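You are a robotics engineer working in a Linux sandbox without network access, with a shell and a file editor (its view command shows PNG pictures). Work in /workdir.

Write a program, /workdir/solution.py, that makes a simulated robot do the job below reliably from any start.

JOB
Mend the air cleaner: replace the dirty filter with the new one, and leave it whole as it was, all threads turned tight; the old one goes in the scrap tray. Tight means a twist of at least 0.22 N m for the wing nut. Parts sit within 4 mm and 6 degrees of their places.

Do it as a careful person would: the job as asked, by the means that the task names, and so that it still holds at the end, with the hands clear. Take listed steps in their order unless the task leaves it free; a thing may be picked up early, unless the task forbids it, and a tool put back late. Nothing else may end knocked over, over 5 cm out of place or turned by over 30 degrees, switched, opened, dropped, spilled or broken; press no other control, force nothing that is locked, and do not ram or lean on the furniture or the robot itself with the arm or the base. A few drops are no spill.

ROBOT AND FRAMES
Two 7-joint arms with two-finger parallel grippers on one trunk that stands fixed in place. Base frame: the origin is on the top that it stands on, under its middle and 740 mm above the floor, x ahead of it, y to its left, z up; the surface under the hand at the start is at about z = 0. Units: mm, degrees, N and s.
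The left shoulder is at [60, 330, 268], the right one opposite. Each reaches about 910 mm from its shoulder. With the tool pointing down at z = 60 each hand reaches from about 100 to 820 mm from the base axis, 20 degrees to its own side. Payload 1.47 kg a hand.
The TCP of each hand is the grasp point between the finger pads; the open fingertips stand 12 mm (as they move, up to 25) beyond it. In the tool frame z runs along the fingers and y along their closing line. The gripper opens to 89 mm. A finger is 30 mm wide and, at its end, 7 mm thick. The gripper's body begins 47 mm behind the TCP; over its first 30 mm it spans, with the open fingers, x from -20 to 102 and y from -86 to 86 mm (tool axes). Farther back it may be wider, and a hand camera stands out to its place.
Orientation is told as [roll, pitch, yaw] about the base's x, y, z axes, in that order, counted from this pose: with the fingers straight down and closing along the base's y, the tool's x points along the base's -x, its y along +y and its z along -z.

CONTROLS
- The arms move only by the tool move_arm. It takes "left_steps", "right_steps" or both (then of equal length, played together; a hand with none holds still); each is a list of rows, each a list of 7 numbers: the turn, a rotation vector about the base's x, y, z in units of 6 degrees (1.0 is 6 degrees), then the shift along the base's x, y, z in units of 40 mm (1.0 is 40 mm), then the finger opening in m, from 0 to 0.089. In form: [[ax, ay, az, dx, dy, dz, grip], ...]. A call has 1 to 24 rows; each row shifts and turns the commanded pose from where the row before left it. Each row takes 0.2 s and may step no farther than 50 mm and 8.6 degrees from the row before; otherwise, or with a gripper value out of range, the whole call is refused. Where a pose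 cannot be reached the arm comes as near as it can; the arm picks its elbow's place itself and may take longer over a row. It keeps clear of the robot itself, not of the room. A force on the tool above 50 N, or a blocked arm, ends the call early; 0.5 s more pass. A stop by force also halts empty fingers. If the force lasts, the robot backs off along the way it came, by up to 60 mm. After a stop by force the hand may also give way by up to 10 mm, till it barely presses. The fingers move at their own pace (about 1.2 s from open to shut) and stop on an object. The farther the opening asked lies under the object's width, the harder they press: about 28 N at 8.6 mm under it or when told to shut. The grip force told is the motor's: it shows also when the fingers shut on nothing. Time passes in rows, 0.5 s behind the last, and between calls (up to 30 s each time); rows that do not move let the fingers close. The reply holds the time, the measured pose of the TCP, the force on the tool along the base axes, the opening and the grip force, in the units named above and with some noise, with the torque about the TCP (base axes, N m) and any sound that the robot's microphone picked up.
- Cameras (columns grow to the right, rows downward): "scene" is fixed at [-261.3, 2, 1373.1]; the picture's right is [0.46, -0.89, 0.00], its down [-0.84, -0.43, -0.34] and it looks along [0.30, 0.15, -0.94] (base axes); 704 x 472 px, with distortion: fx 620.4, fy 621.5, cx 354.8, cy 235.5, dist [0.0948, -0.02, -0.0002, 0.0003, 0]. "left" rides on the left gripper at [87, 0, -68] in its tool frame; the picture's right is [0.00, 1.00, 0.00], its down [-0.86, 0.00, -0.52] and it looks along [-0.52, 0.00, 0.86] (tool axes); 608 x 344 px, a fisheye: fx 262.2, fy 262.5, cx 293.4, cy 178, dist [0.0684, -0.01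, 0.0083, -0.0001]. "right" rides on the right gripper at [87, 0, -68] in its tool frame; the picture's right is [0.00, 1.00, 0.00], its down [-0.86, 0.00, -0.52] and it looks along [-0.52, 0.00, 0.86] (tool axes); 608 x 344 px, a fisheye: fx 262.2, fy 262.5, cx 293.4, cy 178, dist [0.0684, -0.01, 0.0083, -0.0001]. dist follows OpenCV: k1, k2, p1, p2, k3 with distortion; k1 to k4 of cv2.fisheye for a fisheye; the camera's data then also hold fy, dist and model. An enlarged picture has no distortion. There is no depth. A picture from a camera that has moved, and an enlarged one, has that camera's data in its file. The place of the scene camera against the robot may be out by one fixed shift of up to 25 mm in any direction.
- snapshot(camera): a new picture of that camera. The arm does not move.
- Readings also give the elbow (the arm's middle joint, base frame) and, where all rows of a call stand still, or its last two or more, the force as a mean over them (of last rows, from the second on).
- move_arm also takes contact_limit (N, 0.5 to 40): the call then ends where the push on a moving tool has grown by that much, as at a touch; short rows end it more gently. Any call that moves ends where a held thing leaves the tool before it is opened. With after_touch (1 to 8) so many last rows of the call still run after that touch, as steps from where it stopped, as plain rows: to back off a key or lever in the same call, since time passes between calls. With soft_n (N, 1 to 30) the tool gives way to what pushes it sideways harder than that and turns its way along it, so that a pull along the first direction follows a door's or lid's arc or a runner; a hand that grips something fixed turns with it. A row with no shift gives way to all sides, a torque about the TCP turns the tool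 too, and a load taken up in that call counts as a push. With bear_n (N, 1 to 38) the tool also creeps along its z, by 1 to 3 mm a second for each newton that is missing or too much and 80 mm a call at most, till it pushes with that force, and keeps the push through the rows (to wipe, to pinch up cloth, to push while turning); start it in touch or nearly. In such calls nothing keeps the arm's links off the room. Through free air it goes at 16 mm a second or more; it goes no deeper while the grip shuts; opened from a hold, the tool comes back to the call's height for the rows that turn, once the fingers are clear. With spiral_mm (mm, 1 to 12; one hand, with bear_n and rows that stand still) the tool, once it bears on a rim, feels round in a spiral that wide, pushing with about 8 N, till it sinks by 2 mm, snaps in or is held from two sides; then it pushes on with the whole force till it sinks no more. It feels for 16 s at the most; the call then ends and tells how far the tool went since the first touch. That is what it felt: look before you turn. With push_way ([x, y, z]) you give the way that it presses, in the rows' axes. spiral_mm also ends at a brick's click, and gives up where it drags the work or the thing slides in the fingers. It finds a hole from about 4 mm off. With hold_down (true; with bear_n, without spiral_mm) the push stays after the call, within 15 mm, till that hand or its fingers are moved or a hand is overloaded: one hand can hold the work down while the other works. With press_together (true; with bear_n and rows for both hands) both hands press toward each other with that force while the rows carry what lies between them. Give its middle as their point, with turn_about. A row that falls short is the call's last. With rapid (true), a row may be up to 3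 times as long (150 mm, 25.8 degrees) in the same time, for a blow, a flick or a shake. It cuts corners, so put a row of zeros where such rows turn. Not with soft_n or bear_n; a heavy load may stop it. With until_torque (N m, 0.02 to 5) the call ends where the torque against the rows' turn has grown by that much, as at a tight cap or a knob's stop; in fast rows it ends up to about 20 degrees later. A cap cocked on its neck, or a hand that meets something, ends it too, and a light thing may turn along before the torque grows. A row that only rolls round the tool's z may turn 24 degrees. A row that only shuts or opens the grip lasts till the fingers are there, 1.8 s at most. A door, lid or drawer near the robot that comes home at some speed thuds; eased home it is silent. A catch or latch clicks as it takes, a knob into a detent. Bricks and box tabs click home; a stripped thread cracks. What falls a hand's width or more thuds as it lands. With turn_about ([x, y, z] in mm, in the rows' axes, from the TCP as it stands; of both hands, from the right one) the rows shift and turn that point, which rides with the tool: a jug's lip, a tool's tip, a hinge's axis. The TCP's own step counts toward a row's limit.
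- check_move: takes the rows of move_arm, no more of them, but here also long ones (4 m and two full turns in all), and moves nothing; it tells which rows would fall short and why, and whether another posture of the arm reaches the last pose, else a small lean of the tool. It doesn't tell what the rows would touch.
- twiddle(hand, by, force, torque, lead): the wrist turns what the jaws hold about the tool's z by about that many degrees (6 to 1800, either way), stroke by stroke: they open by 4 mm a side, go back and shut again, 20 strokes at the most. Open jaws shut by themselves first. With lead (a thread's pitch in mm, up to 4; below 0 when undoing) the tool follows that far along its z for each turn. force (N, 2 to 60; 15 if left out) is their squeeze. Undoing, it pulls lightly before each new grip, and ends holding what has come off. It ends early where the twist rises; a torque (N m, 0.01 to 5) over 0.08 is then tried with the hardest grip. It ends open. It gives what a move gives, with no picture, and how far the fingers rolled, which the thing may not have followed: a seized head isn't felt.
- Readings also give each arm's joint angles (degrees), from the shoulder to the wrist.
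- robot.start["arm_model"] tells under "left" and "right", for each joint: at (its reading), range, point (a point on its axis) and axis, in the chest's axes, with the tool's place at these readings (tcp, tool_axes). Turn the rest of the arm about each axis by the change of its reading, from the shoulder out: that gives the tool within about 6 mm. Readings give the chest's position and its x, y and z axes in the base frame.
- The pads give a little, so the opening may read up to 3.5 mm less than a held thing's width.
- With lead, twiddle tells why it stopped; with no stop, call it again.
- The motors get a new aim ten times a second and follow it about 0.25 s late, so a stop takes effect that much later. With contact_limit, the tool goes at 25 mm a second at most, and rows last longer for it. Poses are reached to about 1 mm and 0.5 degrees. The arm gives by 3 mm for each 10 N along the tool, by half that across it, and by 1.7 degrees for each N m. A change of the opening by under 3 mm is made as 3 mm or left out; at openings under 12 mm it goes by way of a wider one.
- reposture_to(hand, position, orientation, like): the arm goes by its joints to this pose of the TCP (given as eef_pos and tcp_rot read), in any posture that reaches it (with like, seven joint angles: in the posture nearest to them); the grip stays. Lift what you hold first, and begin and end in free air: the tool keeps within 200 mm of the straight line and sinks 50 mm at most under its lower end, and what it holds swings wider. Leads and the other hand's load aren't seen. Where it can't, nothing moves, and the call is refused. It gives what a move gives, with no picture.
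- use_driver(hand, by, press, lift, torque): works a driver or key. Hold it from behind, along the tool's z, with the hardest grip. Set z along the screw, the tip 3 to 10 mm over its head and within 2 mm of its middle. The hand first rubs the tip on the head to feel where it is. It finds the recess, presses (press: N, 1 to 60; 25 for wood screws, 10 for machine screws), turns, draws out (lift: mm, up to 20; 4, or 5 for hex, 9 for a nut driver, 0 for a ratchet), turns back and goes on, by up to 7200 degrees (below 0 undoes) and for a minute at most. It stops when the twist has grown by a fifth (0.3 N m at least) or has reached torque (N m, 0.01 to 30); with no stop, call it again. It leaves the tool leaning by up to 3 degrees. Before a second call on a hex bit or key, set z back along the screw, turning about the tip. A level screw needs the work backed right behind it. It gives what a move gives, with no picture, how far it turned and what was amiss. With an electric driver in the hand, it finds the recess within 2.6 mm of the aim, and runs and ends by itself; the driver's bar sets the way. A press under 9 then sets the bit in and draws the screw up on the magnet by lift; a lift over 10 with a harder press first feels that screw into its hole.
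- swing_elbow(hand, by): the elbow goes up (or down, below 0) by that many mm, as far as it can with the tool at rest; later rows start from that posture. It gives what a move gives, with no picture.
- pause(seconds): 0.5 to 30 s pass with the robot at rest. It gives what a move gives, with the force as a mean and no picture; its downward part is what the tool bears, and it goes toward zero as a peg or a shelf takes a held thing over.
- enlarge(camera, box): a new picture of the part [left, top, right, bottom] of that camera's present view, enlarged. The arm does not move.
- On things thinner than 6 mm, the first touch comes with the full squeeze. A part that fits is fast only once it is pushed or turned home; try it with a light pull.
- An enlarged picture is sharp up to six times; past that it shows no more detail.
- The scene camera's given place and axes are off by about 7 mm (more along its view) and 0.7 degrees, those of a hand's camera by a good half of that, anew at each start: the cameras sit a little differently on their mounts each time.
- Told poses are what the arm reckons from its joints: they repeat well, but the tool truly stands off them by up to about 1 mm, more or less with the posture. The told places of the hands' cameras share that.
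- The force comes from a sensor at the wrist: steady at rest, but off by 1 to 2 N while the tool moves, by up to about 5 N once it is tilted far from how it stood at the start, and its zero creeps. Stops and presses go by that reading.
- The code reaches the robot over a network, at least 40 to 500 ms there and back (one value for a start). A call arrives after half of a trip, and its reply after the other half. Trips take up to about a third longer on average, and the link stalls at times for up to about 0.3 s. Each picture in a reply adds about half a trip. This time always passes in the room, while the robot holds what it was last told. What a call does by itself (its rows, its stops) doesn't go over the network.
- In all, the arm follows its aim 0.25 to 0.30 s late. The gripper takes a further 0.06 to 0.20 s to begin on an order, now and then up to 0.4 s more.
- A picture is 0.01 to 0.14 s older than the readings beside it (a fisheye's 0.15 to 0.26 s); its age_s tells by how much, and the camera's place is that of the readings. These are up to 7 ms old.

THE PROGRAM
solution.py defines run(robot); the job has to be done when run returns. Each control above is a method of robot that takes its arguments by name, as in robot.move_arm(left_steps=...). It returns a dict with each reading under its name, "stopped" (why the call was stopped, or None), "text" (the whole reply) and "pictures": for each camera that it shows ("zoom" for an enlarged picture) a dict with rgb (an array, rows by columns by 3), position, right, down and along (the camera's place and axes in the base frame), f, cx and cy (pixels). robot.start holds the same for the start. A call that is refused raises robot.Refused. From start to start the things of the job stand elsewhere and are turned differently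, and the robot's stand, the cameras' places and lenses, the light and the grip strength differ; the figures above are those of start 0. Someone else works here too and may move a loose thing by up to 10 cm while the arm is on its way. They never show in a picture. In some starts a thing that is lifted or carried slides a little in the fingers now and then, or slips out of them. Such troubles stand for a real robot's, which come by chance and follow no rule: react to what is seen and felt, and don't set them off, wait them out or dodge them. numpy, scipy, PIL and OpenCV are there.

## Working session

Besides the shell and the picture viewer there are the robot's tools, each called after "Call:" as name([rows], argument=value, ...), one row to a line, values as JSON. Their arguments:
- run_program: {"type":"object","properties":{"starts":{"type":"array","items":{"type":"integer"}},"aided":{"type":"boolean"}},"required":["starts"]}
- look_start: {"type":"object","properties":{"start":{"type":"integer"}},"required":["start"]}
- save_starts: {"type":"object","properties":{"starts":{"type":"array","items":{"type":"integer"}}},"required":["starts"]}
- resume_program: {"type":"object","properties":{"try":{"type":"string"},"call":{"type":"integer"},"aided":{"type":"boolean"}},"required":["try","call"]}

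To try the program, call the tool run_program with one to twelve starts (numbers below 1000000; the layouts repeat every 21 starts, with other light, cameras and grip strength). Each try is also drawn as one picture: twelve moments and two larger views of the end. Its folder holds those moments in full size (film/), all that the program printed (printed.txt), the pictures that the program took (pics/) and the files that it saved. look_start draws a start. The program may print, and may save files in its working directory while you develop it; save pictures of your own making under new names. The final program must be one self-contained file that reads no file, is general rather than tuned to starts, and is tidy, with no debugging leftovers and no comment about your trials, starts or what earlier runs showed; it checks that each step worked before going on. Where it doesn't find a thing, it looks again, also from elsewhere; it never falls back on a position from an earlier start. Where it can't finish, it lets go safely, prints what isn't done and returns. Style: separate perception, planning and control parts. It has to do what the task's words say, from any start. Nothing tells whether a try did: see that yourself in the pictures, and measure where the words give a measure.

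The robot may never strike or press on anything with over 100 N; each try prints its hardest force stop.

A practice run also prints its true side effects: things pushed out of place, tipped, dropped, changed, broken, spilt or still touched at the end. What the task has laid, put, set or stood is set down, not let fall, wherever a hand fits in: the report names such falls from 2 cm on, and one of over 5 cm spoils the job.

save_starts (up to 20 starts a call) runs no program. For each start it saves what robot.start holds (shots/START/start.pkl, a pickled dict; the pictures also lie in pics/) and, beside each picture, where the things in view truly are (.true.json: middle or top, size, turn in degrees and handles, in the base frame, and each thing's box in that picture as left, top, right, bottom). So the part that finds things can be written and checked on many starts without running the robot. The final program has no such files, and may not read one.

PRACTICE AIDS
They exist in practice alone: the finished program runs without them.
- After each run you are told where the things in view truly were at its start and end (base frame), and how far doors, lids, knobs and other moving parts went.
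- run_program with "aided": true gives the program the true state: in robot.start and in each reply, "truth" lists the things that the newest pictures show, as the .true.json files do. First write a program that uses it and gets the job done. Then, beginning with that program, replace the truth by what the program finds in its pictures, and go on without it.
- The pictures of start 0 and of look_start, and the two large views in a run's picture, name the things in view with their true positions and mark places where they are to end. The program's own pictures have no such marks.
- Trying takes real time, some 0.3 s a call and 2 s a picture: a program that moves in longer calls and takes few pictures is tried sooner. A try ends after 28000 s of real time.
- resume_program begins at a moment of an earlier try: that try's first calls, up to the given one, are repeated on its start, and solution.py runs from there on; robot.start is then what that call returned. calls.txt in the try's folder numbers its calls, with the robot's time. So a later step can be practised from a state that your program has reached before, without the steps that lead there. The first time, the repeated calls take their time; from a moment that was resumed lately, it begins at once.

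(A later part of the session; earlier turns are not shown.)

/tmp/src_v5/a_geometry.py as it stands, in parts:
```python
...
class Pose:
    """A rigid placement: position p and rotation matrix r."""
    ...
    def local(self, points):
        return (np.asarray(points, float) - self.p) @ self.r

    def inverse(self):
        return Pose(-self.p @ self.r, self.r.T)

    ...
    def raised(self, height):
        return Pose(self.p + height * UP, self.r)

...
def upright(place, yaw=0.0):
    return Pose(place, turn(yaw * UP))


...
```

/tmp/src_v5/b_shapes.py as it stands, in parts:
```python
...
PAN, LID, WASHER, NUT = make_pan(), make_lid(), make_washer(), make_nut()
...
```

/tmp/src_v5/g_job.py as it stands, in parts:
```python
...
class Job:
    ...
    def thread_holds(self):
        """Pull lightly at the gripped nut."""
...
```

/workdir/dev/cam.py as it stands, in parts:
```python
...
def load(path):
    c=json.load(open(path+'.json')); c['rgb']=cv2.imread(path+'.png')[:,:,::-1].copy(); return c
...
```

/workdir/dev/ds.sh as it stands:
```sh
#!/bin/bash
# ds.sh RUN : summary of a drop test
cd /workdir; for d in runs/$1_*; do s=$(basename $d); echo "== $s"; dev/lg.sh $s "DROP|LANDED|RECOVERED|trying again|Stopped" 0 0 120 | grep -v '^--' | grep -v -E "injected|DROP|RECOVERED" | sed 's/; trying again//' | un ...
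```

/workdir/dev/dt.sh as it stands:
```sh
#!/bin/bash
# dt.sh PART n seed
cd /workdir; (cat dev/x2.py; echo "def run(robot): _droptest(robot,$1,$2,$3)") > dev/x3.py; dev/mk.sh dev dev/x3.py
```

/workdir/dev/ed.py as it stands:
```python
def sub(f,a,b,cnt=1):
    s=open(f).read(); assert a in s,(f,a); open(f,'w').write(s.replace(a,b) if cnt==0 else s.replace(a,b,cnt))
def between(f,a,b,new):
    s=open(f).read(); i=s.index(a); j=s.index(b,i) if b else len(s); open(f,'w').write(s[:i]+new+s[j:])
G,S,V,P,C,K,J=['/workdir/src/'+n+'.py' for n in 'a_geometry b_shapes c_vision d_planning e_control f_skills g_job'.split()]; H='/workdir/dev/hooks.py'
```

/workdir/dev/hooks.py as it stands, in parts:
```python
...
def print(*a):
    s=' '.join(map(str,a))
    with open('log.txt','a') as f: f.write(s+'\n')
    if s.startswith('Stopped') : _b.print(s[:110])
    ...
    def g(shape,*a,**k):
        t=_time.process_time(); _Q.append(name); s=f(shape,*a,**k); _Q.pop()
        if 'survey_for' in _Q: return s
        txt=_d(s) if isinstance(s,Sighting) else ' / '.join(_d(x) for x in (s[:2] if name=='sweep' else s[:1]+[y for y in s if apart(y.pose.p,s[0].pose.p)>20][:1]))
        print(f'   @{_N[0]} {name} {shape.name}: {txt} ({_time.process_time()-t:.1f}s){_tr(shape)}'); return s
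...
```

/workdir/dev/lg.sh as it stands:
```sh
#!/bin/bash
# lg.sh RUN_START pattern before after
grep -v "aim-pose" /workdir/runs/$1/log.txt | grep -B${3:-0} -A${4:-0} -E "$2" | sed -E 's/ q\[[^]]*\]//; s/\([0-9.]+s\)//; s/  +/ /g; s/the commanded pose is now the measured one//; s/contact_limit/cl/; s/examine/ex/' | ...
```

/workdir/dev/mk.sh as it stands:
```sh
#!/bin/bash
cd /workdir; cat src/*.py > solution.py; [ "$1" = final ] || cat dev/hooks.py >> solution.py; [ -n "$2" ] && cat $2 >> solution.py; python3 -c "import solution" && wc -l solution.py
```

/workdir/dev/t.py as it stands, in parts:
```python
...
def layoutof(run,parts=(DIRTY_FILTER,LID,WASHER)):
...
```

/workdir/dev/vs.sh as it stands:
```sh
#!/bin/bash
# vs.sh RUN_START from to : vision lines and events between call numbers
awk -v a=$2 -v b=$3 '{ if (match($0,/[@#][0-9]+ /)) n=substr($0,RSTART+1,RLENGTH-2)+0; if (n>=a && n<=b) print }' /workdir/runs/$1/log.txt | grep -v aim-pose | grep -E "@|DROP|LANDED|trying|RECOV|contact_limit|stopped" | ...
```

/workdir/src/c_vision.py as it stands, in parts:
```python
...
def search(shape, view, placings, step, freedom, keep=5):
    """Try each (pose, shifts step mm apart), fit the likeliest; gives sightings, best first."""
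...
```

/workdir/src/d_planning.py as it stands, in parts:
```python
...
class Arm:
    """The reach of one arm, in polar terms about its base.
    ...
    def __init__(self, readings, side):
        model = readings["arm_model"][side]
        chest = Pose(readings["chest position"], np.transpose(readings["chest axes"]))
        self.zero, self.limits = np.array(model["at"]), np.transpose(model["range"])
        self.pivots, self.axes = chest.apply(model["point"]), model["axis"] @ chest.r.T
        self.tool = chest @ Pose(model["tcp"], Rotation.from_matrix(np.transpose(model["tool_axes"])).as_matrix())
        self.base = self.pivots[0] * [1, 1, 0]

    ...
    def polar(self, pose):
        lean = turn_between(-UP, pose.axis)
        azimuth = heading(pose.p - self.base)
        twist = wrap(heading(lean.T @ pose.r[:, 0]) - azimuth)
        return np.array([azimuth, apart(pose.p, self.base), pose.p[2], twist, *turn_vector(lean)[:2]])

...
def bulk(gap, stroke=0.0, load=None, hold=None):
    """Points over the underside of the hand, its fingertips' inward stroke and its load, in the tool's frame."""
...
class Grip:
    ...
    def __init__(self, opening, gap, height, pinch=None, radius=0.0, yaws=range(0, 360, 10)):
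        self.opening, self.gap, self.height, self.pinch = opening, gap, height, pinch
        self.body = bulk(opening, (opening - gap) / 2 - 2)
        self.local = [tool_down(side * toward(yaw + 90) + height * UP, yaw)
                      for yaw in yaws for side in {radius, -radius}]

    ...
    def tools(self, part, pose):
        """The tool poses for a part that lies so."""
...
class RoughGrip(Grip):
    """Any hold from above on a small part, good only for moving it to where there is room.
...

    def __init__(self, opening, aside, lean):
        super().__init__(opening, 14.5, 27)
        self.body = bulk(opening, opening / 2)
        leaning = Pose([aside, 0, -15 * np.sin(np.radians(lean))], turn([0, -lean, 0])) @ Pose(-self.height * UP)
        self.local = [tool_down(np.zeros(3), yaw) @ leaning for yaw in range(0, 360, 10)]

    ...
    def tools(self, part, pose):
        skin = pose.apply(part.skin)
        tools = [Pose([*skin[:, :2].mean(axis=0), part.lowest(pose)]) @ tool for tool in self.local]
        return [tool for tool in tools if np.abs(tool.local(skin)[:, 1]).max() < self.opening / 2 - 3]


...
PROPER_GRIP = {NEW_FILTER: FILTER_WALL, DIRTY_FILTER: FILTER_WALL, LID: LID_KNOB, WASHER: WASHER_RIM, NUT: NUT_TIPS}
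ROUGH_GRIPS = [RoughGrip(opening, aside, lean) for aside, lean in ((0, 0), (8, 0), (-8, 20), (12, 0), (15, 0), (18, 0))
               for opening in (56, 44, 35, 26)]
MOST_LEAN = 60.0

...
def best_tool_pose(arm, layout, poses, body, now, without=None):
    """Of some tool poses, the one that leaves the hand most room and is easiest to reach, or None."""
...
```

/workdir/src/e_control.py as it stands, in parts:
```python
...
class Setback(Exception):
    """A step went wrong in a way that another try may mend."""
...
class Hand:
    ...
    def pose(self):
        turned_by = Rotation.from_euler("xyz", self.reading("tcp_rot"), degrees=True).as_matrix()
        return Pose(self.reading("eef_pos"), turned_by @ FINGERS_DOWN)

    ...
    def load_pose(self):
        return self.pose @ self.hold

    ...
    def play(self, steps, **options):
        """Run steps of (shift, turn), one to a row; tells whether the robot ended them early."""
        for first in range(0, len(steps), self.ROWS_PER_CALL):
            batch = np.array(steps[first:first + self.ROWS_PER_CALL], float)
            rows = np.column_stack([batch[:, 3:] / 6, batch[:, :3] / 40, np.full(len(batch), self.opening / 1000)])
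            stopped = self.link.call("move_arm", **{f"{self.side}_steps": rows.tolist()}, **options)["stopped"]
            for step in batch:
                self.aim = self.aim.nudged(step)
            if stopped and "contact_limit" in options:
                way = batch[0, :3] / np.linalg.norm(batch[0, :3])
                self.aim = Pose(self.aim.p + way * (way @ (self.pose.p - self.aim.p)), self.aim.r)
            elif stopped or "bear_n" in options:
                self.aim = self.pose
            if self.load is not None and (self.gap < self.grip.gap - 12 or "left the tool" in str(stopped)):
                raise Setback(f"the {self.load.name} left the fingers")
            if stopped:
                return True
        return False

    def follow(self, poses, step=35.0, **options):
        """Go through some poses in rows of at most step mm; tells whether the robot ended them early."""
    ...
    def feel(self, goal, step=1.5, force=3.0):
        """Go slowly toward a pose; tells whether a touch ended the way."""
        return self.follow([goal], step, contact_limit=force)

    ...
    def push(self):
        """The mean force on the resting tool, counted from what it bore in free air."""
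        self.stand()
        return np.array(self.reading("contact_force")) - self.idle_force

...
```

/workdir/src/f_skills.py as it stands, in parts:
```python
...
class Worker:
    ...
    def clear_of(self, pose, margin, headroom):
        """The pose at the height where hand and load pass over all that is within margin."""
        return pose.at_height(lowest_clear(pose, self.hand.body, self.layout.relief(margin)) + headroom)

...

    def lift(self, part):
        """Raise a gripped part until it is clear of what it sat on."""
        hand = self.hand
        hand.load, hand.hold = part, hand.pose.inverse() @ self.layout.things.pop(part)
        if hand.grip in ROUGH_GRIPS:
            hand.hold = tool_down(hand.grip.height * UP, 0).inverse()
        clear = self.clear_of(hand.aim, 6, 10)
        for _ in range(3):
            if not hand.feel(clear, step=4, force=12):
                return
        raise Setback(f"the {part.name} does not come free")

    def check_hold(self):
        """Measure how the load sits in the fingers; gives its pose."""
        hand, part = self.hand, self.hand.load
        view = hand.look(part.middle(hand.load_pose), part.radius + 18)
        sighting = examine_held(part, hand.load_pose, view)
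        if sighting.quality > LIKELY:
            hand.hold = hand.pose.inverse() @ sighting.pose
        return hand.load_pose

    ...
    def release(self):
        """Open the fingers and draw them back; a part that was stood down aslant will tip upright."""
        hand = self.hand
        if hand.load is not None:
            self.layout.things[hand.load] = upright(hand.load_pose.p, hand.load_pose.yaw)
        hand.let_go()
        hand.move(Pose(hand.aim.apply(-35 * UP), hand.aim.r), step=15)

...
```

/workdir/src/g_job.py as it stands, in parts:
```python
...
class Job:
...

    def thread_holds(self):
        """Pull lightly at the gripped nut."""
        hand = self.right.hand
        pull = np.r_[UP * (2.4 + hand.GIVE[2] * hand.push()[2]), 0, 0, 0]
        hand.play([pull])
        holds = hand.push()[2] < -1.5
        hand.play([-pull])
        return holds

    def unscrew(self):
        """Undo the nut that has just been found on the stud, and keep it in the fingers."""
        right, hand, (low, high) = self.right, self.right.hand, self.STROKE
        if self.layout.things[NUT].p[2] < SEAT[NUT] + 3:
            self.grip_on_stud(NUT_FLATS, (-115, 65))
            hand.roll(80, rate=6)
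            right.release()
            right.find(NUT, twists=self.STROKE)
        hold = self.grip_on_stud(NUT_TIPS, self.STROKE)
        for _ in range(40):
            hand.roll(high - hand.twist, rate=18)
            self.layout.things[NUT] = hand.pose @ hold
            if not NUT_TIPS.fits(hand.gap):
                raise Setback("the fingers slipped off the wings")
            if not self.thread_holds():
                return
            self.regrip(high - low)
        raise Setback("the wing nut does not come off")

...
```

```bash
cd /workdir && f(){ grep -v aim-pose runs/$1/log.txt | grep -B$3 -A$4 -m1 "$2" | sed -E 's/ q\[[^]]*\] E\[[^]]*\]//; s/\([0-9.]+s\)//; s/  +/ /g; s/contact_limit/cl/; s/examine/ex/; s/wing nut/nut/; s/right hand out of reach, approached as far as the arm can//; s/the force on the tool changed.*//' | cut -c1-150; }; f 041_start5 "does not come free" 22 22; echo; f 039_start8 "does not come free" 12 12; grep -l "does not come free" runs/*/log.txt runs/*/printed.txt
```

```text
 #139 r 1 p[157.0, 169.9, 126.4] r[0.1, 0.4, -1.1] F[0.3, 2.2, 2.6] T-0.01 g45.6 
 #140 r 1 p[157.0, 169.9, 126.3] r[0.1, 0.5, -1.1] F[-0.1, 0.0, 0.1] T0.01 g58.5 
 #141 r 8 p[156.8, 168.8, 124.9] r[0.1, -0.1, 179.1] F[0.0, 0.0, 0.2] T0.01 g58.5 
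 #142 r 1 p[156.4, 168.8, 126.0] r[0.1, -0.1, 179.1] F[-0.1, 0.0, 0.2] T0.01 g58.5 
 #143 r 1 p[156.4, 169.7, 126.5] r[-0.1, -0.1, 179.1] F[-1.2, 2.2, 2.0] T-0.01 g45.6 
 #144 r 10 p[157.3, 170.0, 126.9] r[0.0, 0.3, -0.6] F[0.4, 4.1, 1.2] T-0.03 g45.6 
 #145 r 3 p[157.3, 170.0, 126.9] r[0.0, 0.3, -0.6] F[0.6, 4.0, 1.4] T-0.02 g45.6 
 #146 r 1 p[157.3, 170.0, 126.9] r[0.0, 0.3, -0.6] F[0.8, 6.1, -2.7] T-0.02 g45.6 
 #147 r 3 p[157.3, 170.0, 126.9] r[0.0, 0.3, -0.6] F[0.7, 6.3, -2.5] T-0.03 g45.6 
 #148 r 1 p[157.3, 170.0, 126.9] r[0.0, 0.3, -0.6] F[0.4, 4.0, 1.5] T-0.02 g45.6 
 #149 r 1 p[157.2, 170.0, 126.8] r[-0.1, 0.4, -0.5] F[-0.2, -0.1, 0.1] T0.01 g58.5 
 #150 r 8 p[156.0, 168.9, 126.0] r[0.0, 0.0, 179.1] F[-0.2, -0.3, 0.1] T0.01 g58.5 
 #151 r 1 p[157.2, 169.2, 125.5] r[0.0, 0.0, 179.1] F[-0.1, -0.3, 0.0] T0.01 g58.5 
 #152 r 1 p[156.7, 169.9, 126.6] r[-0.2, 0.0, 179.1] F[0.8, 4.2, 0.4] T0.01 g45.6 
 #153 r 10 p[156.8, 170.0, 127.1] r[-0.1, 0.5, -1.2] F[0.1, 1.2, 2.1] T-0.02 g45.6 
 #154 r 3 p[156.8, 170.0, 127.1] r[0.0, 0.5, -1.1] F[0.1, 3.9, 0.6] T0.01 g45.6 
 #155 r 1 p[156.8, 169.9, 127.1] r[0.0, 0.5, -1.1] F[1.1, 9.5, -4.2] T0.03 g45.6 
 #156 r 3 p[156.8, 169.9, 127.1] r[0.0, 0.5, -1.1] F[0.9, 4.2, -0.2] T0.01 g45.6 
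 #157 r 1 p[156.8, 169.9, 127.1] r[0.0, 0.5, -1.1] F[0.9, 4.2, 0.9] T0.0 g45.6 
 #158 r 4 {'cl': 12} p[156.8, 170.0, 127.1] r[0.0, 0.5, -1.1] F[0.1, 1.3, 0.3] T0.02 g45.6 stopped in row 3 (right hand): 
 #159 r 4 {'cl': 12} p[156.8, 170.0, 127.1] r[0.0, 0.5, -1.1] F[0.2, 1.0, 0.2] T0.02 g45.6 stopped in row 3 (right hand): 
 #160 r 4 {'cl': 12} p[156.8, 170.0, 127.1] r[0.0, 0.5, -1.1] F[0.2, 0.6, 0.2] T0.02 g45.6 stopped in row 2 (right hand): 
 the nut does not come free; trying again
 #161 r 3 p[156.8, 169.9, 127.1] r[0.0, 0.5, -1.1] F[0.8, 4.3, -1.2] T0.02 g45.6 
 #162 r 2 p[156.2, 170.0, 136.7] r[-0.1, 0.7, -1.1] F[1.9, 14.6, -21.3] T-0.01 g45.9 
 #163 r 11 p[158.5, 167.8, 140.5] r[2.1, 0.7, -3.2] F[0.4, -0.5, 0.2] T0.02 g24.9 stopped in row 4 (right hand): the force on the tool passed its limi
 the nut left the fingers; trying again
 #164 r 3 p[158.2, 169.1, 140.9] r[2.2, 0.7, -3.1] F[-0.7, 1.9, 0.2] T0.04 g3.9 stops so far: 1, the hardest at 50 N 
 #165 r 6 p[158.0, 169.3, 143.9] r[1.9, 1.1, -3.2] F[-0.5, 0.9, -0.2] T0.0 g3.9 stopped in row 3 (right hand): the force on the tool passed its limit 
 #166 r REPOS p[158.0, 169.4, 143.9] r[1.7, 1.1, -3.2] F[-0.2, 0.7, 0.3] T0.01 g3.9 stops so far: 2, the hardest at 50 N 
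 #167 r REPOS p[158.1, 169.4, 143.9] r[1.7, 1.1, -3.2] F[-0.4, 0.2, 0.2] T0.01 g3.9 stops so far: 2, the hardest at 50 N 
 #168 r 7 p[158.1, 169.2, 183.1] r[1.4, 1.3, -13.6] F[0.1, -0.1, 0.2] T0.01 g0.0 stopped in row 3 (right hand): the held thing left the tool; the comm
 the right hand was stopped on its way; trying again
 #169 r 3 p[158.1, 169.2, 183.1] r[1.4, 1.3, -13.5] F[-0.1, -0.2, 0.1] T0.01 g0.0 stops so far: 2, the hardest at 50 N 
 #170 r 1 p[158.1, 169.3, 183.0] r[1.4, 1.3, -13.5] F[0.0, -0.2, 0.0] T0.01 g57.9 stops so far: 2, the hardest at 50 N 
 #171 r 2 p[158.1, 169.2, 202.8] r[1.4, 1.3, -13.5] F[0.0, -0.1, -0.1] T0.0 g57.9 stops so far: 2, the hardest at 50 N 
 #172 r 6 p[157.3, 169.2, 202.6] r[0.3, 1.0, -48.8] F[0.1, -0.2, 0.3] T0.01 g57.9 stops so far: 2, the hardest at 50 N 
 #173 r 7 p[157.4, 168.9, 201.4] r[0.0, 0.1, -90.1] F[-0.2, 0.0, 0.1] T0.01 g57.9 stops so far: 2, the hardest at 50 N 
 #174 r 1 p[157.6, 169.2, 171.2] r[0.0, 0.1, -90.0] F[-0.3, -0.1, 0.2] T0.01 g57.9 stops so far: 2, the hardest at 50 N 
 @176 ex nut: [157.2 169.4 100. ] tilt 0.0 yaw -8 q 0.76 TRUE [157.0, 170.0, 112.0] z[100.0, 124.0] tilt 0 yaw 172.0
 #177 r 2 p[156.7, 169.5, 154.3] r[0.0, 0.0, -98.2] F[-0.1, -0.1, 0.3] T0.01 g57.9 stops so far: 2, the hardest at 50 N 
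 #178 r 12 {'cl': 4} p[157.2, 169.5, 125.8] r[0.0, 0.0, -98.2] F[-0.2, 0.0, 0.1] T0.01 g57.9 stops so far: 2, the hardest at 50 N 
 #179 r 1 p[156.7, 169.4, 125.9] r[-0.1, 0.0, -98.2] F[-0.4, -0.1, 0.4] T0.01 g45.6 stops so far: 2, the hardest at 50 N 
 #180 r 3 p[156.7, 169.4, 125.9] r[-0.1, 0.0, -98.2] F[-0.2, 0.0, 0.5] T0.01 g45.6 stops so far: 2, the hardest at 50 N 
 #181 r 6 p[157.4, 169.9, 126.0] r[0.0, 0.0, -0.8] F[1.8, 2.2, 0.2] T-0.03 g45.6 stops so far: 2, the hardest at 50 N 

 #158 r 1 p[156.1, 169.5, 127.2] r[0.2, 0.0, -1.0] F[0.1, 0.0, -0.3] T0.0 g57.6 
 #159 r 8 p[156.6, 168.9, 127.5] r[0.0, 0.3, 178.6] F[0.1, 0.0, -0.2] T0.02 g57.6 
 #160 r 1 p[156.0, 169.1, 127.3] r[0.0, 0.3, 178.9] F[0.2, -0.1, -0.4] T0.01 g57.6 
 #161 r 1 p[156.1, 170.0, 129.0] r[-0.2, 0.3, 179.0] F[0.1, 2.7, 0.9] T-0.01 g45.6 
 #162 r 11 p[157.3, 169.9, 129.4] r[0.1, 0.2, -0.9] F[2.5, 3.0, 1.2] T-0.04 g45.6 
 #163 r 3 p[157.3, 169.9, 129.4] r[0.1, 0.1, -0.8] F[2.5, 2.9, 1.7] T-0.04 g45.6 
 #164 r 1 p[157.3, 169.9, 129.4] r[0.1, 0.1, -0.8] F[2.5, 2.5, -1.5] T-0.03 g45.6 
 #165 r 3 p[157.3, 169.9, 129.4] r[0.1, 0.1, -0.8] F[2.7, 2.5, -1.4] T-0.03 g45.6 
 #166 r 1 p[157.3, 169.9, 129.4] r[0.1, 0.1, -0.8] F[2.4, 3.3, 1.4] T-0.03 g45.6 
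 #167 r 4 {'cl': 12} p[157.3, 169.9, 129.4] r[0.1, 0.1, -0.6] F[1.2, 1.1, 0.1] T0.03 g45.6 stopped in row 3 (right hand): 
 #168 r 4 {'cl': 12} p[157.3, 169.9, 129.4] r[0.1, 0.1, -0.8] F[0.9, 1.0, -0.2] T0.0 g45.6 stopped in row 3 (right hand): 
 #169 r 4 {'cl': 12} p[157.3, 169.9, 129.4] r[0.1, 0.1, -0.8] F[0.6, 1.1, -0.6] T-0.01 g45.6 stopped in row 3 (right hand): 
 the nut does not come free; trying again
 #170 r 3 p[157.3, 169.9, 129.4] r[0.1, 0.1, -0.8] F[2.2, 1.2, -0.5] T0.01 g45.6 
 #171 r 2 p[155.4, 169.7, 141.0] r[0.3, 0.3, -0.7] F[2.3, 12.8, -18.2] T0.03 g46.0 
 #172 r 11 p[209.4, 175.0, 134.1] r[0.2, 0.1, -7.8] F[0.1, 0.0, -0.1] T0.0 g7.2 stopped in row 4 (right hand): the held thing left the tool; the comma
 the nut left the fingers; trying again
 #173 r 3 p[209.5, 174.9, 134.2] r[0.2, 0.1, -7.8] F[0.0, 0.2, -0.1] T0.0 g0.0 
 #174 r 7 p[209.2, 174.7, 230.6] r[0.3, 0.1, -7.8] F[0.5, -0.1, -0.1] T0.01 g0.0 
 #175 r REPOS p[209.1, 174.8, 229.4] r[0.2, 0.3, -7.8] F[-0.1, 0.0, -0.3] T0.0 g0.0 
 #176 r 6 p[209.4, 174.6, 230.5] r[0.2, 0.2, -40.4] F[0.0, 0.1, -0.2] T0.0 g0.0 
 #177 r 3 p[209.5, 175.2, 230.4] r[0.0, 0.0, -56.5] F[0.0, 0.1, -0.2] T-0.01 g0.0 
 @179 sweep nut: [155.8 168. 95.8] tilt 1.4 yaw 129 q 0.80 / [171.2 193.9 102.3] tilt 87.0 yaw -36 q 0.45 TRUE [157.0, 170.0, 112.0] z[100.0, 124.0] t
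 #180 r 6 p[188.5, 173.0, 209.2] r[0.3, -0.3, -88.3] F[0.0, 0.0, 0.0] T0.02 g0.0 
 #181 r 7 p[165.3, 170.3, 185.6] r[1.3, 0.6, -125.0] F[-0.3, -0.3, 0.0] T-0.01 g0.0 
runs/039_start8/log.txt
runs/041_start10/log.txt
runs/041_start5/log.txt
runs/041_start6/log.txt
```

```bash
cd /workdir && cat > /tmp/s9.py <<'E'
import glob,re,numpy as np
rows=[]
for f in sorted(glob.glob('/workdir/runs/0[34]*/log.txt')):
    L=[]
    for l in open(f):
        m=re.search(r'#(\d+) r (\d+) (\{[^}]*\})? ?p\[([^\]]*)\] r\[[^\]]*\] F\[([^\]]*)\] T\S+ g(\S+)',l)
        if m: L.append((int(m[1]),int(m[2]),m[3],eval(m[4]),eval(m[5]),float(m[6])))
    for i in range(len(L)-4):
        a,b,c,d=L[i:i+4]
        if [x[1] for x in (a,b,c,d)]==[3,1,3,1] and all(abs(x[5]-45.6)<2 and not x[2] for x in (a,b,c,d)) and d[0]-a[0]==3 and abs(a[3][0]-157)<5 and c[4][2]<=a[4][2]+.6 and (d[3][2]<c[3][2]-.3 or d[4][2]>c[4][2]+.5):
            rows.append((a[4][2],c[4][2],c[3][2]-a[3][2]))
r=np.array(rows); print(len(r))
held=r[:,2]<0.5
print('held',held.sum(),np.percentile(r[held,1],[0,5,50,95,99,99.7,100]).round(1)); print(np.sort(r[held,1])[-15:])
print('free',(~held).sum(),'rise',np.percentile(r[~held,2],[0,5,25,50,100]).round(1),'F',np.percentile(r[~held,1],[0,5,50,100]))
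print(r[~held][np.argsort(r[~held,2])][:15].round(1).tolist())
print(r[~held][np.argsort(r[~held,1])][:10].round(1).tolist())
E
python3 /tmp/s9.py
```

```text
946
held 800 [-8.2 -6.1 -4.3 -2.5  0.3  0.9  1.4]
[0.  0.  0.1 0.2 0.2 0.2 0.3 0.5 0.5 0.5 0.7 0.8 0.9 1.2 1.4]
free 146 rise [0.9 1.5 1.8 2.  3.7] F [-1.3 -0.8 -0.1  1.6]
[[1.1, -0.9, 0.9], [1.7, -0.5, 1.1], [2.3, -0.5, 1.1], [2.0, -1.3, 1.2], [2.9, -0.6, 1.3], [1.6, -0.2, 1.4], [0.3, -0.4, 1.4], [2.6, -0.6, 1.4], [2.1, -0.5, 1.6], [2.1, -0.4, 1.6], [2.8, -0.2, 1.6], [-0.2, -0.5, 1.6], [1.9, -0.1, 1.7], [-0.3, -0.8, 1.7], [3.5, 0.3, 1.7]]
[[2.0, -1.3, 1.2], [0.2, -1.0, 2.5], [0.6, -0.9, 1.9], [1.1, -0.9, 0.9], [-0.7, -0.8, 2.0], [-0.3, -0.8, 1.7], [0.6, -0.8, 1.7], [-0.6, -0.8, 2.0], [-0.5, -0.8, 2.0], [-0.3, -0.8, 2.1]]
```

```bash
cd /workdir && cat > /tmp/e.py <<'E'
exec(open('/workdir/dev/ed.py').read())
between(J,'    def thread_holds','    def unscrew','''    def thread_holds(self):
        """Pull lightly at the gripped nut, a little more each time, until it either resists or rises."""
        hand = self.right.hand
        slack, rest, height = hand.GIVE[2] * hand.push()[2], hand.aim, hand.pose.p[2]
        for pull in (2.6, 4.0, 5.5):
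            hand.follow([rest.raised(slack + pull)])
            holds = hand.push()[2] < -2
            if holds or hand.pose.p[2] > height + 1.5:
                break
        hand.follow([rest])
        return holds

''')
between(K,'    def lift','    def check_hold','''    def lift(self, part):
        """Raise a gripped part until it is clear of what it sat on; one that is caught is left where it was."""
        hand, start = self.hand, self.hand.aim
        hand.load, hand.hold = part, hand.pose.inverse() @ self.layout.things.pop(part)
        if hand.grip in ROUGH_GRIPS:
            hand.hold = hand.grip.local[0].inverse()
        clear = self.clear_of(start @ Pose([max(hand.grip.aside, 0), 0, 0]), 6, 10)
        for _ in range(3):
            if not hand.feel(clear, step=4, force=12):
                return
        hand.feel(start)
        self.release()
        raise Setback(f"the {part.name} does not come free")

''')
sub(P,"""        self.body = bulk(opening, (opening - gap) / 2 - 2)
""","""        self.body, self.aside = bulk(opening, (opening - gap) / 2 - 2), 0.0
""")
sub(P,"        self.body = bulk(opening, opening / 2)\n","        self.body, self.aside = bulk(opening, opening / 2), aside\n")
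E
python3 /tmp/e.py; dev/mk.sh dev; sed -n '/def play/,/def follow/p' src/e_control.py
```

```text
1712 solution.py
    def play(self, steps, **options):
        """Run steps of (shift, turn), one to a row; tells whether the robot ended them early."""
        for first in range(0, len(steps), self.ROWS_PER_CALL):
            batch = np.array(steps[first:first + self.ROWS_PER_CALL], float)
            rows = np.column_stack([batch[:, 3:] / 6, batch[:, :3] / 40, np.full(len(batch), self.opening / 1000)])
            stopped = self.link.call("move_arm", **{f"{self.side}_steps": rows.tolist()}, **options)["stopped"]
            for step in batch:
                self.aim = self.aim.nudged(step)
            if stopped and "contact_limit" in options:
                way = batch[0, :3] / np.linalg.norm(batch[0, :3])
                self.aim = Pose(self.aim.p + way * (way @ (self.pose.p - self.aim.p)), self.aim.r)
            elif stopped or "bear_n" in options:
                self.aim = self.pose
            if self.load is not None and (self.gap < self.grip.gap - 12 or "left the tool" in str(stopped)):
                raise Setback(f"the {self.load.name} left the fingers")
            if stopped:
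                return True
        return False

    def follow(self, poses, step=35.0, **options):
```

```bash
cd /workdir && dev/dt.sh NUT 4 7
```

```text
1759 solution.py
```

Call:
run_program(starts=[2,3,5,6,7,9,10,12,13,14,16,18], aided=true)

```text
start 2: the program ran to its end; ended at 1150 s after 730 calls; force stops 0; side effects: none; picture: runs/042_start2/film.png
truly, at the start (base frame, mm): new filter middle [293.0, 446.0, 25.0], turned 75.0 degrees; air cleaner lid middle [157.0, 170.0, 71.0], turned -90.0 degrees; sealing washer middle [157.0, 170.0, 91.0], turned -90.0 degrees; wing nut middle [157.0, 170.0, 107.0], turned -90.0 degrees; cleaner scrap top [217.0, -110.0, 4.0], turned -90.0 degrees; air cleaner leaflet middle [510.0, 285.0, 133.0], turned -91.0 degrees; scrap tray middle [217.0, -110.0, 20.0], turned -90.0 degrees
truly, at the end (base frame, mm): new filter middle [293.0, 446.0, 25.0], turned 75.0 degrees; air cleaner lid middle [157.0, 170.0, 71.0], turned -90.0 degrees; sealing washer middle [157.0, 170.0, 91.0], turned -89.0 degrees; wing nut middle [310.0, 169.0, 12.0], turned -69.0 degrees; cleaner scrap top [217.0, -110.0, 4.0], turned -90.0 degrees; air cleaner leaflet middle [510.0, 285.0, 133.0], turned -91.0 degrees; scrap tray middle [217.0, -110.0, 20.0], turned -90.0 degrees
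drops 8

start 3: the program ran to its end; ended at 1155 s after 736 calls; force stops 0; side effects: none; picture: runs/042_start3/film.png
truly, at the start (base frame, mm): new filter middle [237.0, 457.0, 25.0], turned 104.0 degrees; air cleaner lid middle [157.0, 170.0, 71.0], turned -90.0 degrees; sealing washer middle [157.0, 170.0, 91.0], turned -90.0 degrees; wing nut middle [157.0, 170.0, 107.0], turned -90.0 degrees; cleaner scrap top [217.0, -110.0, 4.0], turned -90.0 degrees; air cleaner leaflet middle [464.0, 213.0, 133.0], turned -95.0 degrees
truly, at the end (base frame, mm): new filter middle [237.0, 457.0, 25.0], turned 104.0 degrees; air cleaner lid middle [157.0, 170.0, 71.0], turned -90.0 degrees; sealing washer middle [157.0, 170.0, 91.0], turned -89.0 degrees; wing nut middle [351.0, -291.0, 12.0], turned -180.0 degrees; cleaner scrap top [217.0, -110.0, 4.0], turned -90.0 degrees; scrap tray middle [217.0, -110.0, 20.0], turned -90.0 degrees
drops 8

start 5: the program ran to its end; ended at 1190 s after 794 calls; force stops 0; side effects: none; picture: runs/042_start5/film.png
truly, at the start (base frame, mm): new filter middle [247.0, 454.0, 25.0], turned 68.0 degrees; air cleaner lid middle [157.0, 170.0, 71.0], turned -90.0 degrees; sealing washer middle [157.0, 170.0, 91.0], turned -90.0 degrees; wing nut middle [157.0, 170.0, 107.0], turned -90.0 degrees; cleaner scrap top [217.0, -110.0, 4.0], turned -90.0 degrees; air cleaner leaflet middle [462.0, 49.0, 133.0], turned -83.0 degrees; scrap tray middle [217.0, -110.0, 20.0], turned -90.0 degrees
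truly, at the end (base frame, mm): new filter middle [247.0, 454.0, 25.0], turned 68.0 degrees; air cleaner lid middle [157.0, 170.0, 71.0], turned -90.0 degrees; sealing washer middle [157.0, 170.0, 91.0], turned -89.0 degrees; wing nut middle [278.0, 37.0, 12.0], turned -148.0 degrees; cleaner scrap top [217.0, -110.0, 4.0], turned -90.0 degrees; scrap tray middle [217.0, -110.0, 20.0], turned -90.0 degrees; air cleaner leaflet middle [462.0, 49.0, 133.0], turned -83.0 degrees
drops 8

start 6: the program ran to its end; ended at 1190 s after 784 calls; force stops 0; side effects: none; picture: runs/042_start6/film.png
truly, at the start (base frame, mm): new filter middle [363.0, 445.0, 25.0], turned 121.0 degrees; air cleaner lid middle [157.0, 170.0, 71.0], turned -90.0 degrees; sealing washer middle [157.0, 170.0, 91.0], turned -90.0 degrees; wing nut middle [157.0, 170.0, 107.0], turned -90.0 degrees; cleaner scrap top [217.0, -110.0, 4.0], turned -90.0 degrees; air cleaner leaflet middle [519.0, 96.0, 133.0], turned -91.0 degrees; scrap tray middle [217.0, -110.0, 20.0], turned -90.0 degrees
truly, at the end (base frame, mm): new filter middle [363.0, 445.0, 25.0], turned 121.0 degrees; air cleaner lid middle [157.0, 170.0, 71.0], turned -90.0 degrees; sealing washer middle [157.0, 170.0, 91.0], turned -90.0 degrees; wing nut middle [310.0, 170.0, 12.0], turned -80.0 degrees; cleaner scrap top [217.0, -110.0, 4.0], turned -90.0 degrees; air cleaner leaflet middle [519.0, 96.0, 133.0], turned -91.0 degrees; scrap tray middle [217.0, -110.0, 20.0], turned -90.0 degrees
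drops 8

start 7: the program ran to its end; ended at 1339 s after 861 calls; force stops 0; side effects: none; picture: runs/042_start7/film.png
truly, at the start (base frame, mm): new filter middle [172.0, 553.0, 25.0], turned -50.0 degrees; air cleaner lid middle [157.0, 170.0, 71.0], turned -90.0 degrees; sealing washer middle [157.0, 170.0, 91.0], turned -90.0 degrees; wing nut middle [157.0, 170.0, 107.0], turned -90.0 degrees; cleaner scrap top [217.0, -110.0, 4.0], turned -90.0 degrees; air cleaner leaflet middle [505.0, 228.0, 133.0], turned -88.0 degrees; scrap tray middle [217.0, -110.0, 20.0], turned -90.0 degrees
truly, at the end (base frame, mm): new filter middle [172.0, 553.0, 25.0], turned -50.0 degrees; air cleaner lid middle [157.0, 170.0, 71.0], turned -90.0 degrees; sealing washer middle [157.0, 170.0, 91.0], turned -89.0 degrees; wing nut middle [311.0, 169.0, 12.0], turned -110.0 degrees; cleaner scrap top [217.0, -110.0, 4.0], turned -90.0 degrees; air cleaner leaflet middle [505.0, 228.0, 133.0], turned -88.0 degrees; scrap tray middle [217.0, -110.0, 20.0], turned -90.0 degrees
drops 8

start 9: the program ran to its end; ended at 1309 s after 735 calls; force stops 0; side effects: none; picture: runs/042_start9/film.png
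truly, at the start (base frame, mm): new filter middle [286.0, 376.0, 25.0], turned -78.0 degrees; air cleaner lid middle [157.0, 170.0, 71.0], turned -90.0 degrees; sealing washer middle [157.0, 170.0, 91.0], turned -90.0 degrees; wing nut middle [157.0, 170.0, 107.0], turned -90.0 degrees; cleaner scrap top [217.0, -110.0, 4.0], turned -90.0 degrees; air cleaner leaflet middle [509.0, 134.0, 133.0], turned -96.0 degrees; scrap tray middle [217.0, -110.0, 20.0], turned -90.0 degrees
truly, at the end (base frame, mm): new filter middle [286.0, 376.0, 25.0], turned -78.0 degrees; air cleaner lid middle [157.0, 170.0, 71.0], turned -90.0 degrees; sealing washer middle [157.0, 170.0, 91.0], turned -90.0 degrees; wing nut middle [311.0, 171.0, 12.0], turned 100.0 degrees; cleaner scrap top [217.0, -110.0, 4.0], turned -90.0 degrees; air cleaner leaflet middle [509.0, 134.0, 133.0], turned -96.0 degrees; scrap tray middle [217.0, -110.0, 20.0], turned -90.0 degrees
drops 8

start 10: the program ran to its end; ended at 1046 s after 687 calls; force stops 0; side effects: none; picture: runs/042_start10/film.png
truly, at the start (base frame, mm): new filter middle [264.0, 474.0, 25.0], turned -156.0 degrees; air cleaner lid middle [157.0, 170.0, 71.0], turned -90.0 degrees; sealing washer middle [157.0, 170.0, 91.0], turned -90.0 degrees; wing nut middle [157.0, 170.0, 107.0], turned -90.0 degrees; cleaner scrap top [217.0, -110.0, 4.0], turned -90.0 degrees; air cleaner leaflet middle [504.0, 115.0, 133.0], turned -93.0 degrees; scrap tray middle [217.0, -110.0, 20.0], turned -90.0 degrees
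truly, at the end (base frame, mm): new filter middle [264.0, 474.0, 25.0], turned -156.0 degrees; air cleaner lid middle [157.0, 170.0, 71.0], turned -90.0 degrees; sealing washer middle [157.0, 170.0, 91.0], turned -89.0 degrees; wing nut middle [286.0, 164.0, 12.0], turned 126.0 degrees; cleaner scrap top [217.0, -110.0, 4.0], turned -90.0 degrees; air cleaner leaflet middle [504.0, 115.0, 133.0], turned -93.0 degrees; scrap tray middle [217.0, -110.0, 20.0], turned -90.0 degrees
drops 8

start 12: the program ran to its end; ended at 1396 s after 833 calls; force stops 0; side effects: none; picture: runs/042_start12/film.png
truly, at the start (base frame, mm): new filter middle [228.0, 408.0, 25.0], turned 133.0 degrees; air cleaner lid middle [157.0, 170.0, 71.0], turned -90.0 degrees; sealing washer middle [157.0, 170.0, 91.0], turned -90.0 degrees; wing nut middle [157.0, 170.0, 107.0], turned -90.0 degrees; cleaner scrap top [217.0, -110.0, 4.0], turned -90.0 degrees; air cleaner leaflet middle [517.0, 91.0, 133.0], turned -88.0 degrees; scrap tray middle [217.0, -110.0, 20.0], turned -90.0 degrees
truly, at the end (base frame, mm): new filter middle [228.0, 408.0, 25.0], turned 133.0 degrees; air cleaner lid middle [157.0, 170.0, 71.0], turned -90.0 degrees; sealing washer middle [157.0, 170.0, 91.0], turned -90.0 degrees; wing nut middle [310.0, 169.0, 12.0], turned -80.0 degrees; cleaner scrap top [217.0, -110.0, 4.0], turned -90.0 degrees; air cleaner leaflet middle [517.0, 91.0, 133.0], turned -88.0 degrees; scrap tray middle [217.0, -110.0, 20.0], turned -90.0 degrees
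drops 8

start 13: the program ran to its end; ended at 1060 s after 620 calls; force stops 0; side effects: none; picture: runs/042_start13/film.png
truly, at the start (base frame, mm): new filter middle [230.0, 465.0, 25.0], turned -79.0 degrees; air cleaner lid middle [157.0, 170.0, 71.0], turned -90.0 degrees; sealing washer middle [157.0, 170.0, 91.0], turned -90.0 degrees; wing nut middle [157.0, 170.0, 107.0], turned -90.0 degrees; cleaner scrap top [217.0, -110.0, 4.0], turned -90.0 degrees; air cleaner leaflet middle [464.0, 257.0, 133.0], turned -100.0 degrees; scrap tray middle [217.0, -110.0, 20.0], turned -90.0 degrees
truly, at the end (base frame, mm): new filter middle [230.0, 465.0, 25.0], turned -79.0 degrees; air cleaner lid middle [157.0, 170.0, 71.0], turned -90.0 degrees; sealing washer middle [157.0, 170.0, 91.0], turned -89.0 degrees; wing nut middle [369.0, -271.0, 12.0], turned -160.0 degrees; cleaner scrap top [217.0, -110.0, 4.0], turned -90.0 degrees; scrap tray middle [217.0, -110.0, 20.0], turned -90.0 degrees
drops 6

start 14: the program ran to its end; ended at 933 s after 513 calls; force stops 0; side effects: none; picture: runs/042_start14/film.png
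truly, at the start (base frame, mm): new filter middle [202.0, 429.0, 25.0], turned 6.0 degrees; air cleaner lid middle [157.0, 170.0, 71.0], turned -90.0 degrees; sealing washer middle [157.0, 170.0, 91.0], turned -90.0 degrees; wing nut middle [157.0, 170.0, 107.0], turned -90.0 degrees; cleaner scrap top [217.0, -110.0, 4.0], turned -90.0 degrees; air cleaner leaflet middle [457.0, 212.0, 133.0], turned -94.0 degrees; scrap tray middle [217.0, -110.0, 20.0], turned -90.0 degrees
truly, at the end (base frame, mm): new filter middle [202.0, 429.0, 25.0], turned 6.0 degrees; air cleaner lid middle [157.0, 170.0, 71.0], turned -90.0 degrees; sealing washer middle [157.0, 170.0, 91.0], turned -89.0 degrees; wing nut middle [330.0, -22.0, 12.0], turned -73.0 degrees; cleaner scrap top [217.0, -110.0, 4.0], turned -90.0 degrees; scrap tray middle [217.0, -110.0, 20.0], turned -90.0 degrees; air cleaner leaflet middle [457.0, 212.0, 133.0], turned -94.0 degrees
Stopped, because there is no room to grip the wing nut
drops 5

start 16: the program ran to its end; ended at 1438 s after 838 calls; force stops 0; side effects: none; picture: runs/042_start16/film.png
truly, at the start (base frame, mm): new filter middle [251.0, 397.0, 25.0], turned -163.0 degrees; air cleaner lid middle [157.0, 170.0, 71.0], turned -90.0 degrees; sealing washer middle [157.0, 170.0, 91.0], turned -90.0 degrees; wing nut middle [157.0, 170.0, 107.0], turned -90.0 degrees; cleaner scrap top [217.0, -110.0, 4.0], turned -90.0 degrees; air cleaner leaflet middle [484.0, 178.0, 133.0], turned -92.0 degrees; scrap tray middle [217.0, -110.0, 20.0], turned -90.0 degrees
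truly, at the end (base frame, mm): new filter middle [251.0, 397.0, 25.0], turned -163.0 degrees; air cleaner lid middle [156.0, 171.0, 71.0], turned -90.0 degrees; sealing washer middle [157.0, 169.0, 91.0], turned -89.0 degrees; wing nut middle [310.0, 171.0, 12.0], turned -90.0 degrees; cleaner scrap top [217.0, -110.0, 4.0], turned -90.0 degrees; air cleaner leaflet middle [484.0, 178.0, 133.0], turned -92.0 degrees; scrap tray middle [217.0, -110.0, 20.0], turned -90.0 degrees
drops 8

start 18: the program ran to its end; ended at 1409 s after 761 calls; force stops 0; side effects: none; picture: runs/042_start18/film.png
truly, at the start (base frame, mm): new filter middle [218.0, 493.0, 25.0], turned -34.0 degrees; air cleaner lid middle [157.0, 170.0, 71.0], turned -90.0 degrees; sealing washer middle [157.0, 170.0, 91.0], turned -90.0 degrees; wing nut middle [157.0, 170.0, 107.0], turned -90.0 degrees; cleaner scrap top [217.0, -110.0, 4.0], turned -90.0 degrees; air cleaner leaflet middle [515.0, 191.0, 133.0], turned -93.0 degrees; scrap tray middle [217.0, -110.0, 20.0], turned -90.0 degrees
truly, at the end (base frame, mm): new filter middle [218.0, 493.0, 25.0], turned -34.0 degrees; air cleaner lid middle [157.0, 170.0, 71.0], turned -90.0 degrees; sealing washer middle [157.0, 170.0, 91.0], turned -89.0 degrees; wing nut middle [311.0, 170.0, 12.0], turned -80.0 degrees; cleaner scrap top [217.0, -110.0, 4.0], turned -90.0 degrees; air cleaner leaflet middle [515.0, 191.0, 133.0], turned -93.0 degrees; scrap tray middle [217.0, -110.0, 20.0], turned -90.0 degrees
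drops 8
```

```bash
cd /workdir && dev/ds.sh 042 | grep -E "==|[a-z]{4} [a-z]" | cut -c1-220; grep -E "survey_for scrap" runs/042_start14/log.txt | cut -c1-150; n=$(grep -A3 "DROP 5" runs/042_start14/log.txt | grep -oE "#[0-9]+" | head -1 | tr -d '#'); dev/vs.sh 042_start14 $n 9999 150 | head -8
```

```text
== 042_start10
== 042_start12
L ([272, 167, 7], 113, 69, [-5, 18]);the wing nut left the fingers;
== 042_start13
the wing nut left the fingers;
L ([297, 64, 7], 90, 62, [0, 14]);the wing nut left the fingers;
L ([272, 75, 12], 0, -115, [0, 24]);the wing nut left the fingers;
== 042_start14
L ([330, -22, 12], 0, -73, [0, 24]);15  there is no room to grip the wing nut;Stopped, because there is no room to grip the wing nut;
== 042_start16
L ([224, 162, 75], 90, 90, [68, 82]);the wing nut left the fingers;
L ([207, 151, 75], 113, -146, [63, 86]);3  the wing nut left the fingers;
L ([157, 170, 113], 0, -90, [101, 125]);the fingers slipped off the wings;
== 042_start18
L ([157, 170, 113], 0, 90, [101, 125]);the fingers slipped off the wings;
L ([157, 170, 113], 0, 90, [101, 125]);the fingers slipped off the wings;
L ([157, 170, 113], 0, 90, [101, 125]);the fingers slipped off the wings;
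== 042_start2
== 042_start3
== 042_start5
L ([249, 21, 7], 90, -88, [0, 14]);the wing nut left the fingers;
== 042_start6
== 042_start7
L ([157, 170, 113], 0, 90, [101, 125]);the fingers slipped off the wings;
L ([235, 202, 75], 114, 143, [63, 86]);the wing nut left the fingers;
L ([157, 170, 113], 0, 90, [101, 125]);the fingers slipped off the wings;
L ([208, 175, 80], 0, -165, [68, 92]);the wing nut left the fingers;
== 042_start9
   @56 survey_for scrap tray: [ 216.5 -105.2   -0. ] tilt 0.0 yaw -0 q 0.73 (6.7s)  TRUE [217.0, -110.0, 20.0] z[0.0, 40.0] tilt 0 yaw -90.0
LANDED ([330, -22, 12], 0, -73, [0, 24])
 @438 sweep nut: [329.6 -22.5 -0.4] tilt 1.9 yaw 107 q 0.84 / [326.1 2.6 7.5] tilt 89 yaw -41 q 0.40 TRUE [330, -22, 12] z[0, 24] tilt 0 yaw -73
 @441 ex nut: [330.8 -23.1 -0.8] tilt 0 yaw 107 q 0.82 TRUE [330, -22, 12] z[0, 24] tilt 0 yaw -73
 there is no room to grip the nut; trying again
 @447 ex nut: [330.5 -23.2 -0.6] tilt 0 yaw 107 q 0.81 TRUE [330, -22, 12] z[0, 24] tilt 0 yaw -73
 there is no room to grip the nut; trying again
 @452 ex nut: [330.5 -23.2 -0.6] tilt 0 yaw 107 q 0.82 TRUE [330, -22, 12] z[0, 24] tilt 0 yaw -73
 there is no room to grip the nut; trying again
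```

```bash
cd /workdir && cat > /tmp/e.py <<'E'
exec(open('/workdir/dev/ed.py').read())
sub(P,"""        self.body, self.aside = bulk(opening, (opening - gap) / 2 - 2), 0.0
""","""        self.body = bulk(opening, (opening - gap) / 2 - 2)
""")
sub(P,"        self.body, self.aside = bulk(opening, opening / 2), aside\n","        self.body = bulk(opening, opening / 2)\n")
sub(P,"def __init__(self, opening, aside, lean):","def __init__(self, opening, aside, lean=0):")
between(P,"ROUGH_GRIPS = ","MOST_LEAN","""ROUGH_GRIPS = ([RoughGrip(opening, aside) for aside in (0, 8, -8, 12, -12, 15, -15, 18, -18)
                for opening in (56, 44, 35, 26)] + [RoughGrip(56, -8, lean=20)])
""")
between(K,"        hand, start = self.hand, self.hand.aim","        for _ in range(3):\n            if not hand.feel(clear",'''        hand, start, away = self.hand, self.hand.aim, np.zeros(3)
        hand.load, hand.hold = part, hand.pose.inverse() @ self.layout.things.pop(part)
        if hand.grip in ROUGH_GRIPS:
            hand.hold = hand.grip.local[0].inverse()
            away = (hand.pose.p - hand.load_pose.p) * [1, 1, 0]  # out from under an overhang
        clear = self.clear_of(Pose(start.p + away, start.r), 6, 10)
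''')
E
python3 /tmp/e.py; dev/mk.sh dev; cat > /tmp/s8.py <<'E'
exec(open('/workdir/dev/t.py').read())
st=pickle.load(open('/workdir/shots/10/start.pkl','rb')); arm=Arm(st,'right'); L=layoutof('042_start14')
now=arm.pose(50,450,200,0)
def plan(part,pose):
    L.things[part]=pose; t0=time.time()
    for i,g in enumerate([PROPER_GRIP[part]]+ROUGH_GRIPS):
        ps=g.tools(part,pose); t=best_tool_pose(arm,L,ps,g.body,now,part) if ps else None
        if t is not None: break
    L.things.pop(part)
    print(part.name,pose.p,round(pose.tilt),'->',None if t is None else (i-1,divmod(i-1,4),t.p.round(1),round(arm.polar(t)[3])),round(time.time()-t0,1))
plan(NUT,upright([330.5,-23,0],107))
for x in (560,570,580,595): plan(NUT,upright([x,-247,0],5)); plan(WASHER,upright([x,-247,0]))
E
python3 /tmp/s8.py
```

```text
1713 solution.py
wing nut [330.5 -23.    0. ] 0 -> None 1.4
wing nut [ 560. -247.    0.] 0 -> (4, (1, 0), array([ 553.9, -241.9,   27.3]), 130) 0.2
washer [ 560. -247.    0.] 0 -> (4, (1, 0), array([ 553.5, -243. ,   27. ]), 140) 0.2
wing nut [ 570. -247.    0.] 0 -> (28, (7, 0), array([ 553.1, -240.8,   27.3]), 150) 1.2
washer [ 570. -247.    0.] 0 -> (28, (7, 0), array([ 553.6, -240.8,   27. ]), 150) 1.0
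wing nut [ 580. -247.    0.] 0 -> (36, (9, 0), array([ 578.9, -246.4,   30.8]), 141) 1.4
washer [ 580. -247.    0.] 0 -> (36, (9, 0), array([ 579.4, -246.4,   30.5]), 141) 1.2
wing nut [ 595. -247.    0.] 0 -> (36, (9, 0), array([ 593.8, -246.8,   30.8]), 161) 1.4
washer [ 595. -247.    0.] 0 -> (36, (9, 0), array([ 594.3, -246.8,   30.5]), 161) 1.2
```

```bash
cd /workdir && cat > /tmp/e.py <<'E'
exec(open('/workdir/dev/ed.py').read())
sub(P,"def __init__(self, opening, aside, lean=0):","def __init__(self, opening, aside, lean):")
between(P,"ROUGH_GRIPS = ","MOST_LEAN","""STANCES = [(0, 0), (8, 0), (-8, 0), (-8, 20), (12, 0), (-12, 0), (15, 0), (-15, 0), (18, 0), (-18, 0)]
ROUGH_GRIPS = [RoughGrip(opening, aside, lean) for aside, lean in STANCES for opening in (56, 44, 35, 26)]
""")
E
python3 /tmp/e.py; dev/dt.sh WASHER 4 3; python3 /tmp/s8.py | head -5
```

```text
1760 solution.py
wing nut [330.5 -23.    0. ] 0 -> None 1.6
wing nut [ 560. -247.    0.] 0 -> (4, (1, 0), array([ 553.9, -241.9,   27.3]), 130) 0.2
washer [ 560. -247.    0.] 0 -> (4, (1, 0), array([ 553.5, -243. ,   27. ]), 140) 0.2
wing nut [ 570. -247.    0.] 0 -> (12, (3, 0), array([ 569.2, -246.1,   30.8]), 121) 0.5
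washer [ 570. -247.    0.] 0 -> (12, (3, 0), array([ 569.7, -246.1,   30.5]), 121) 0.4
```

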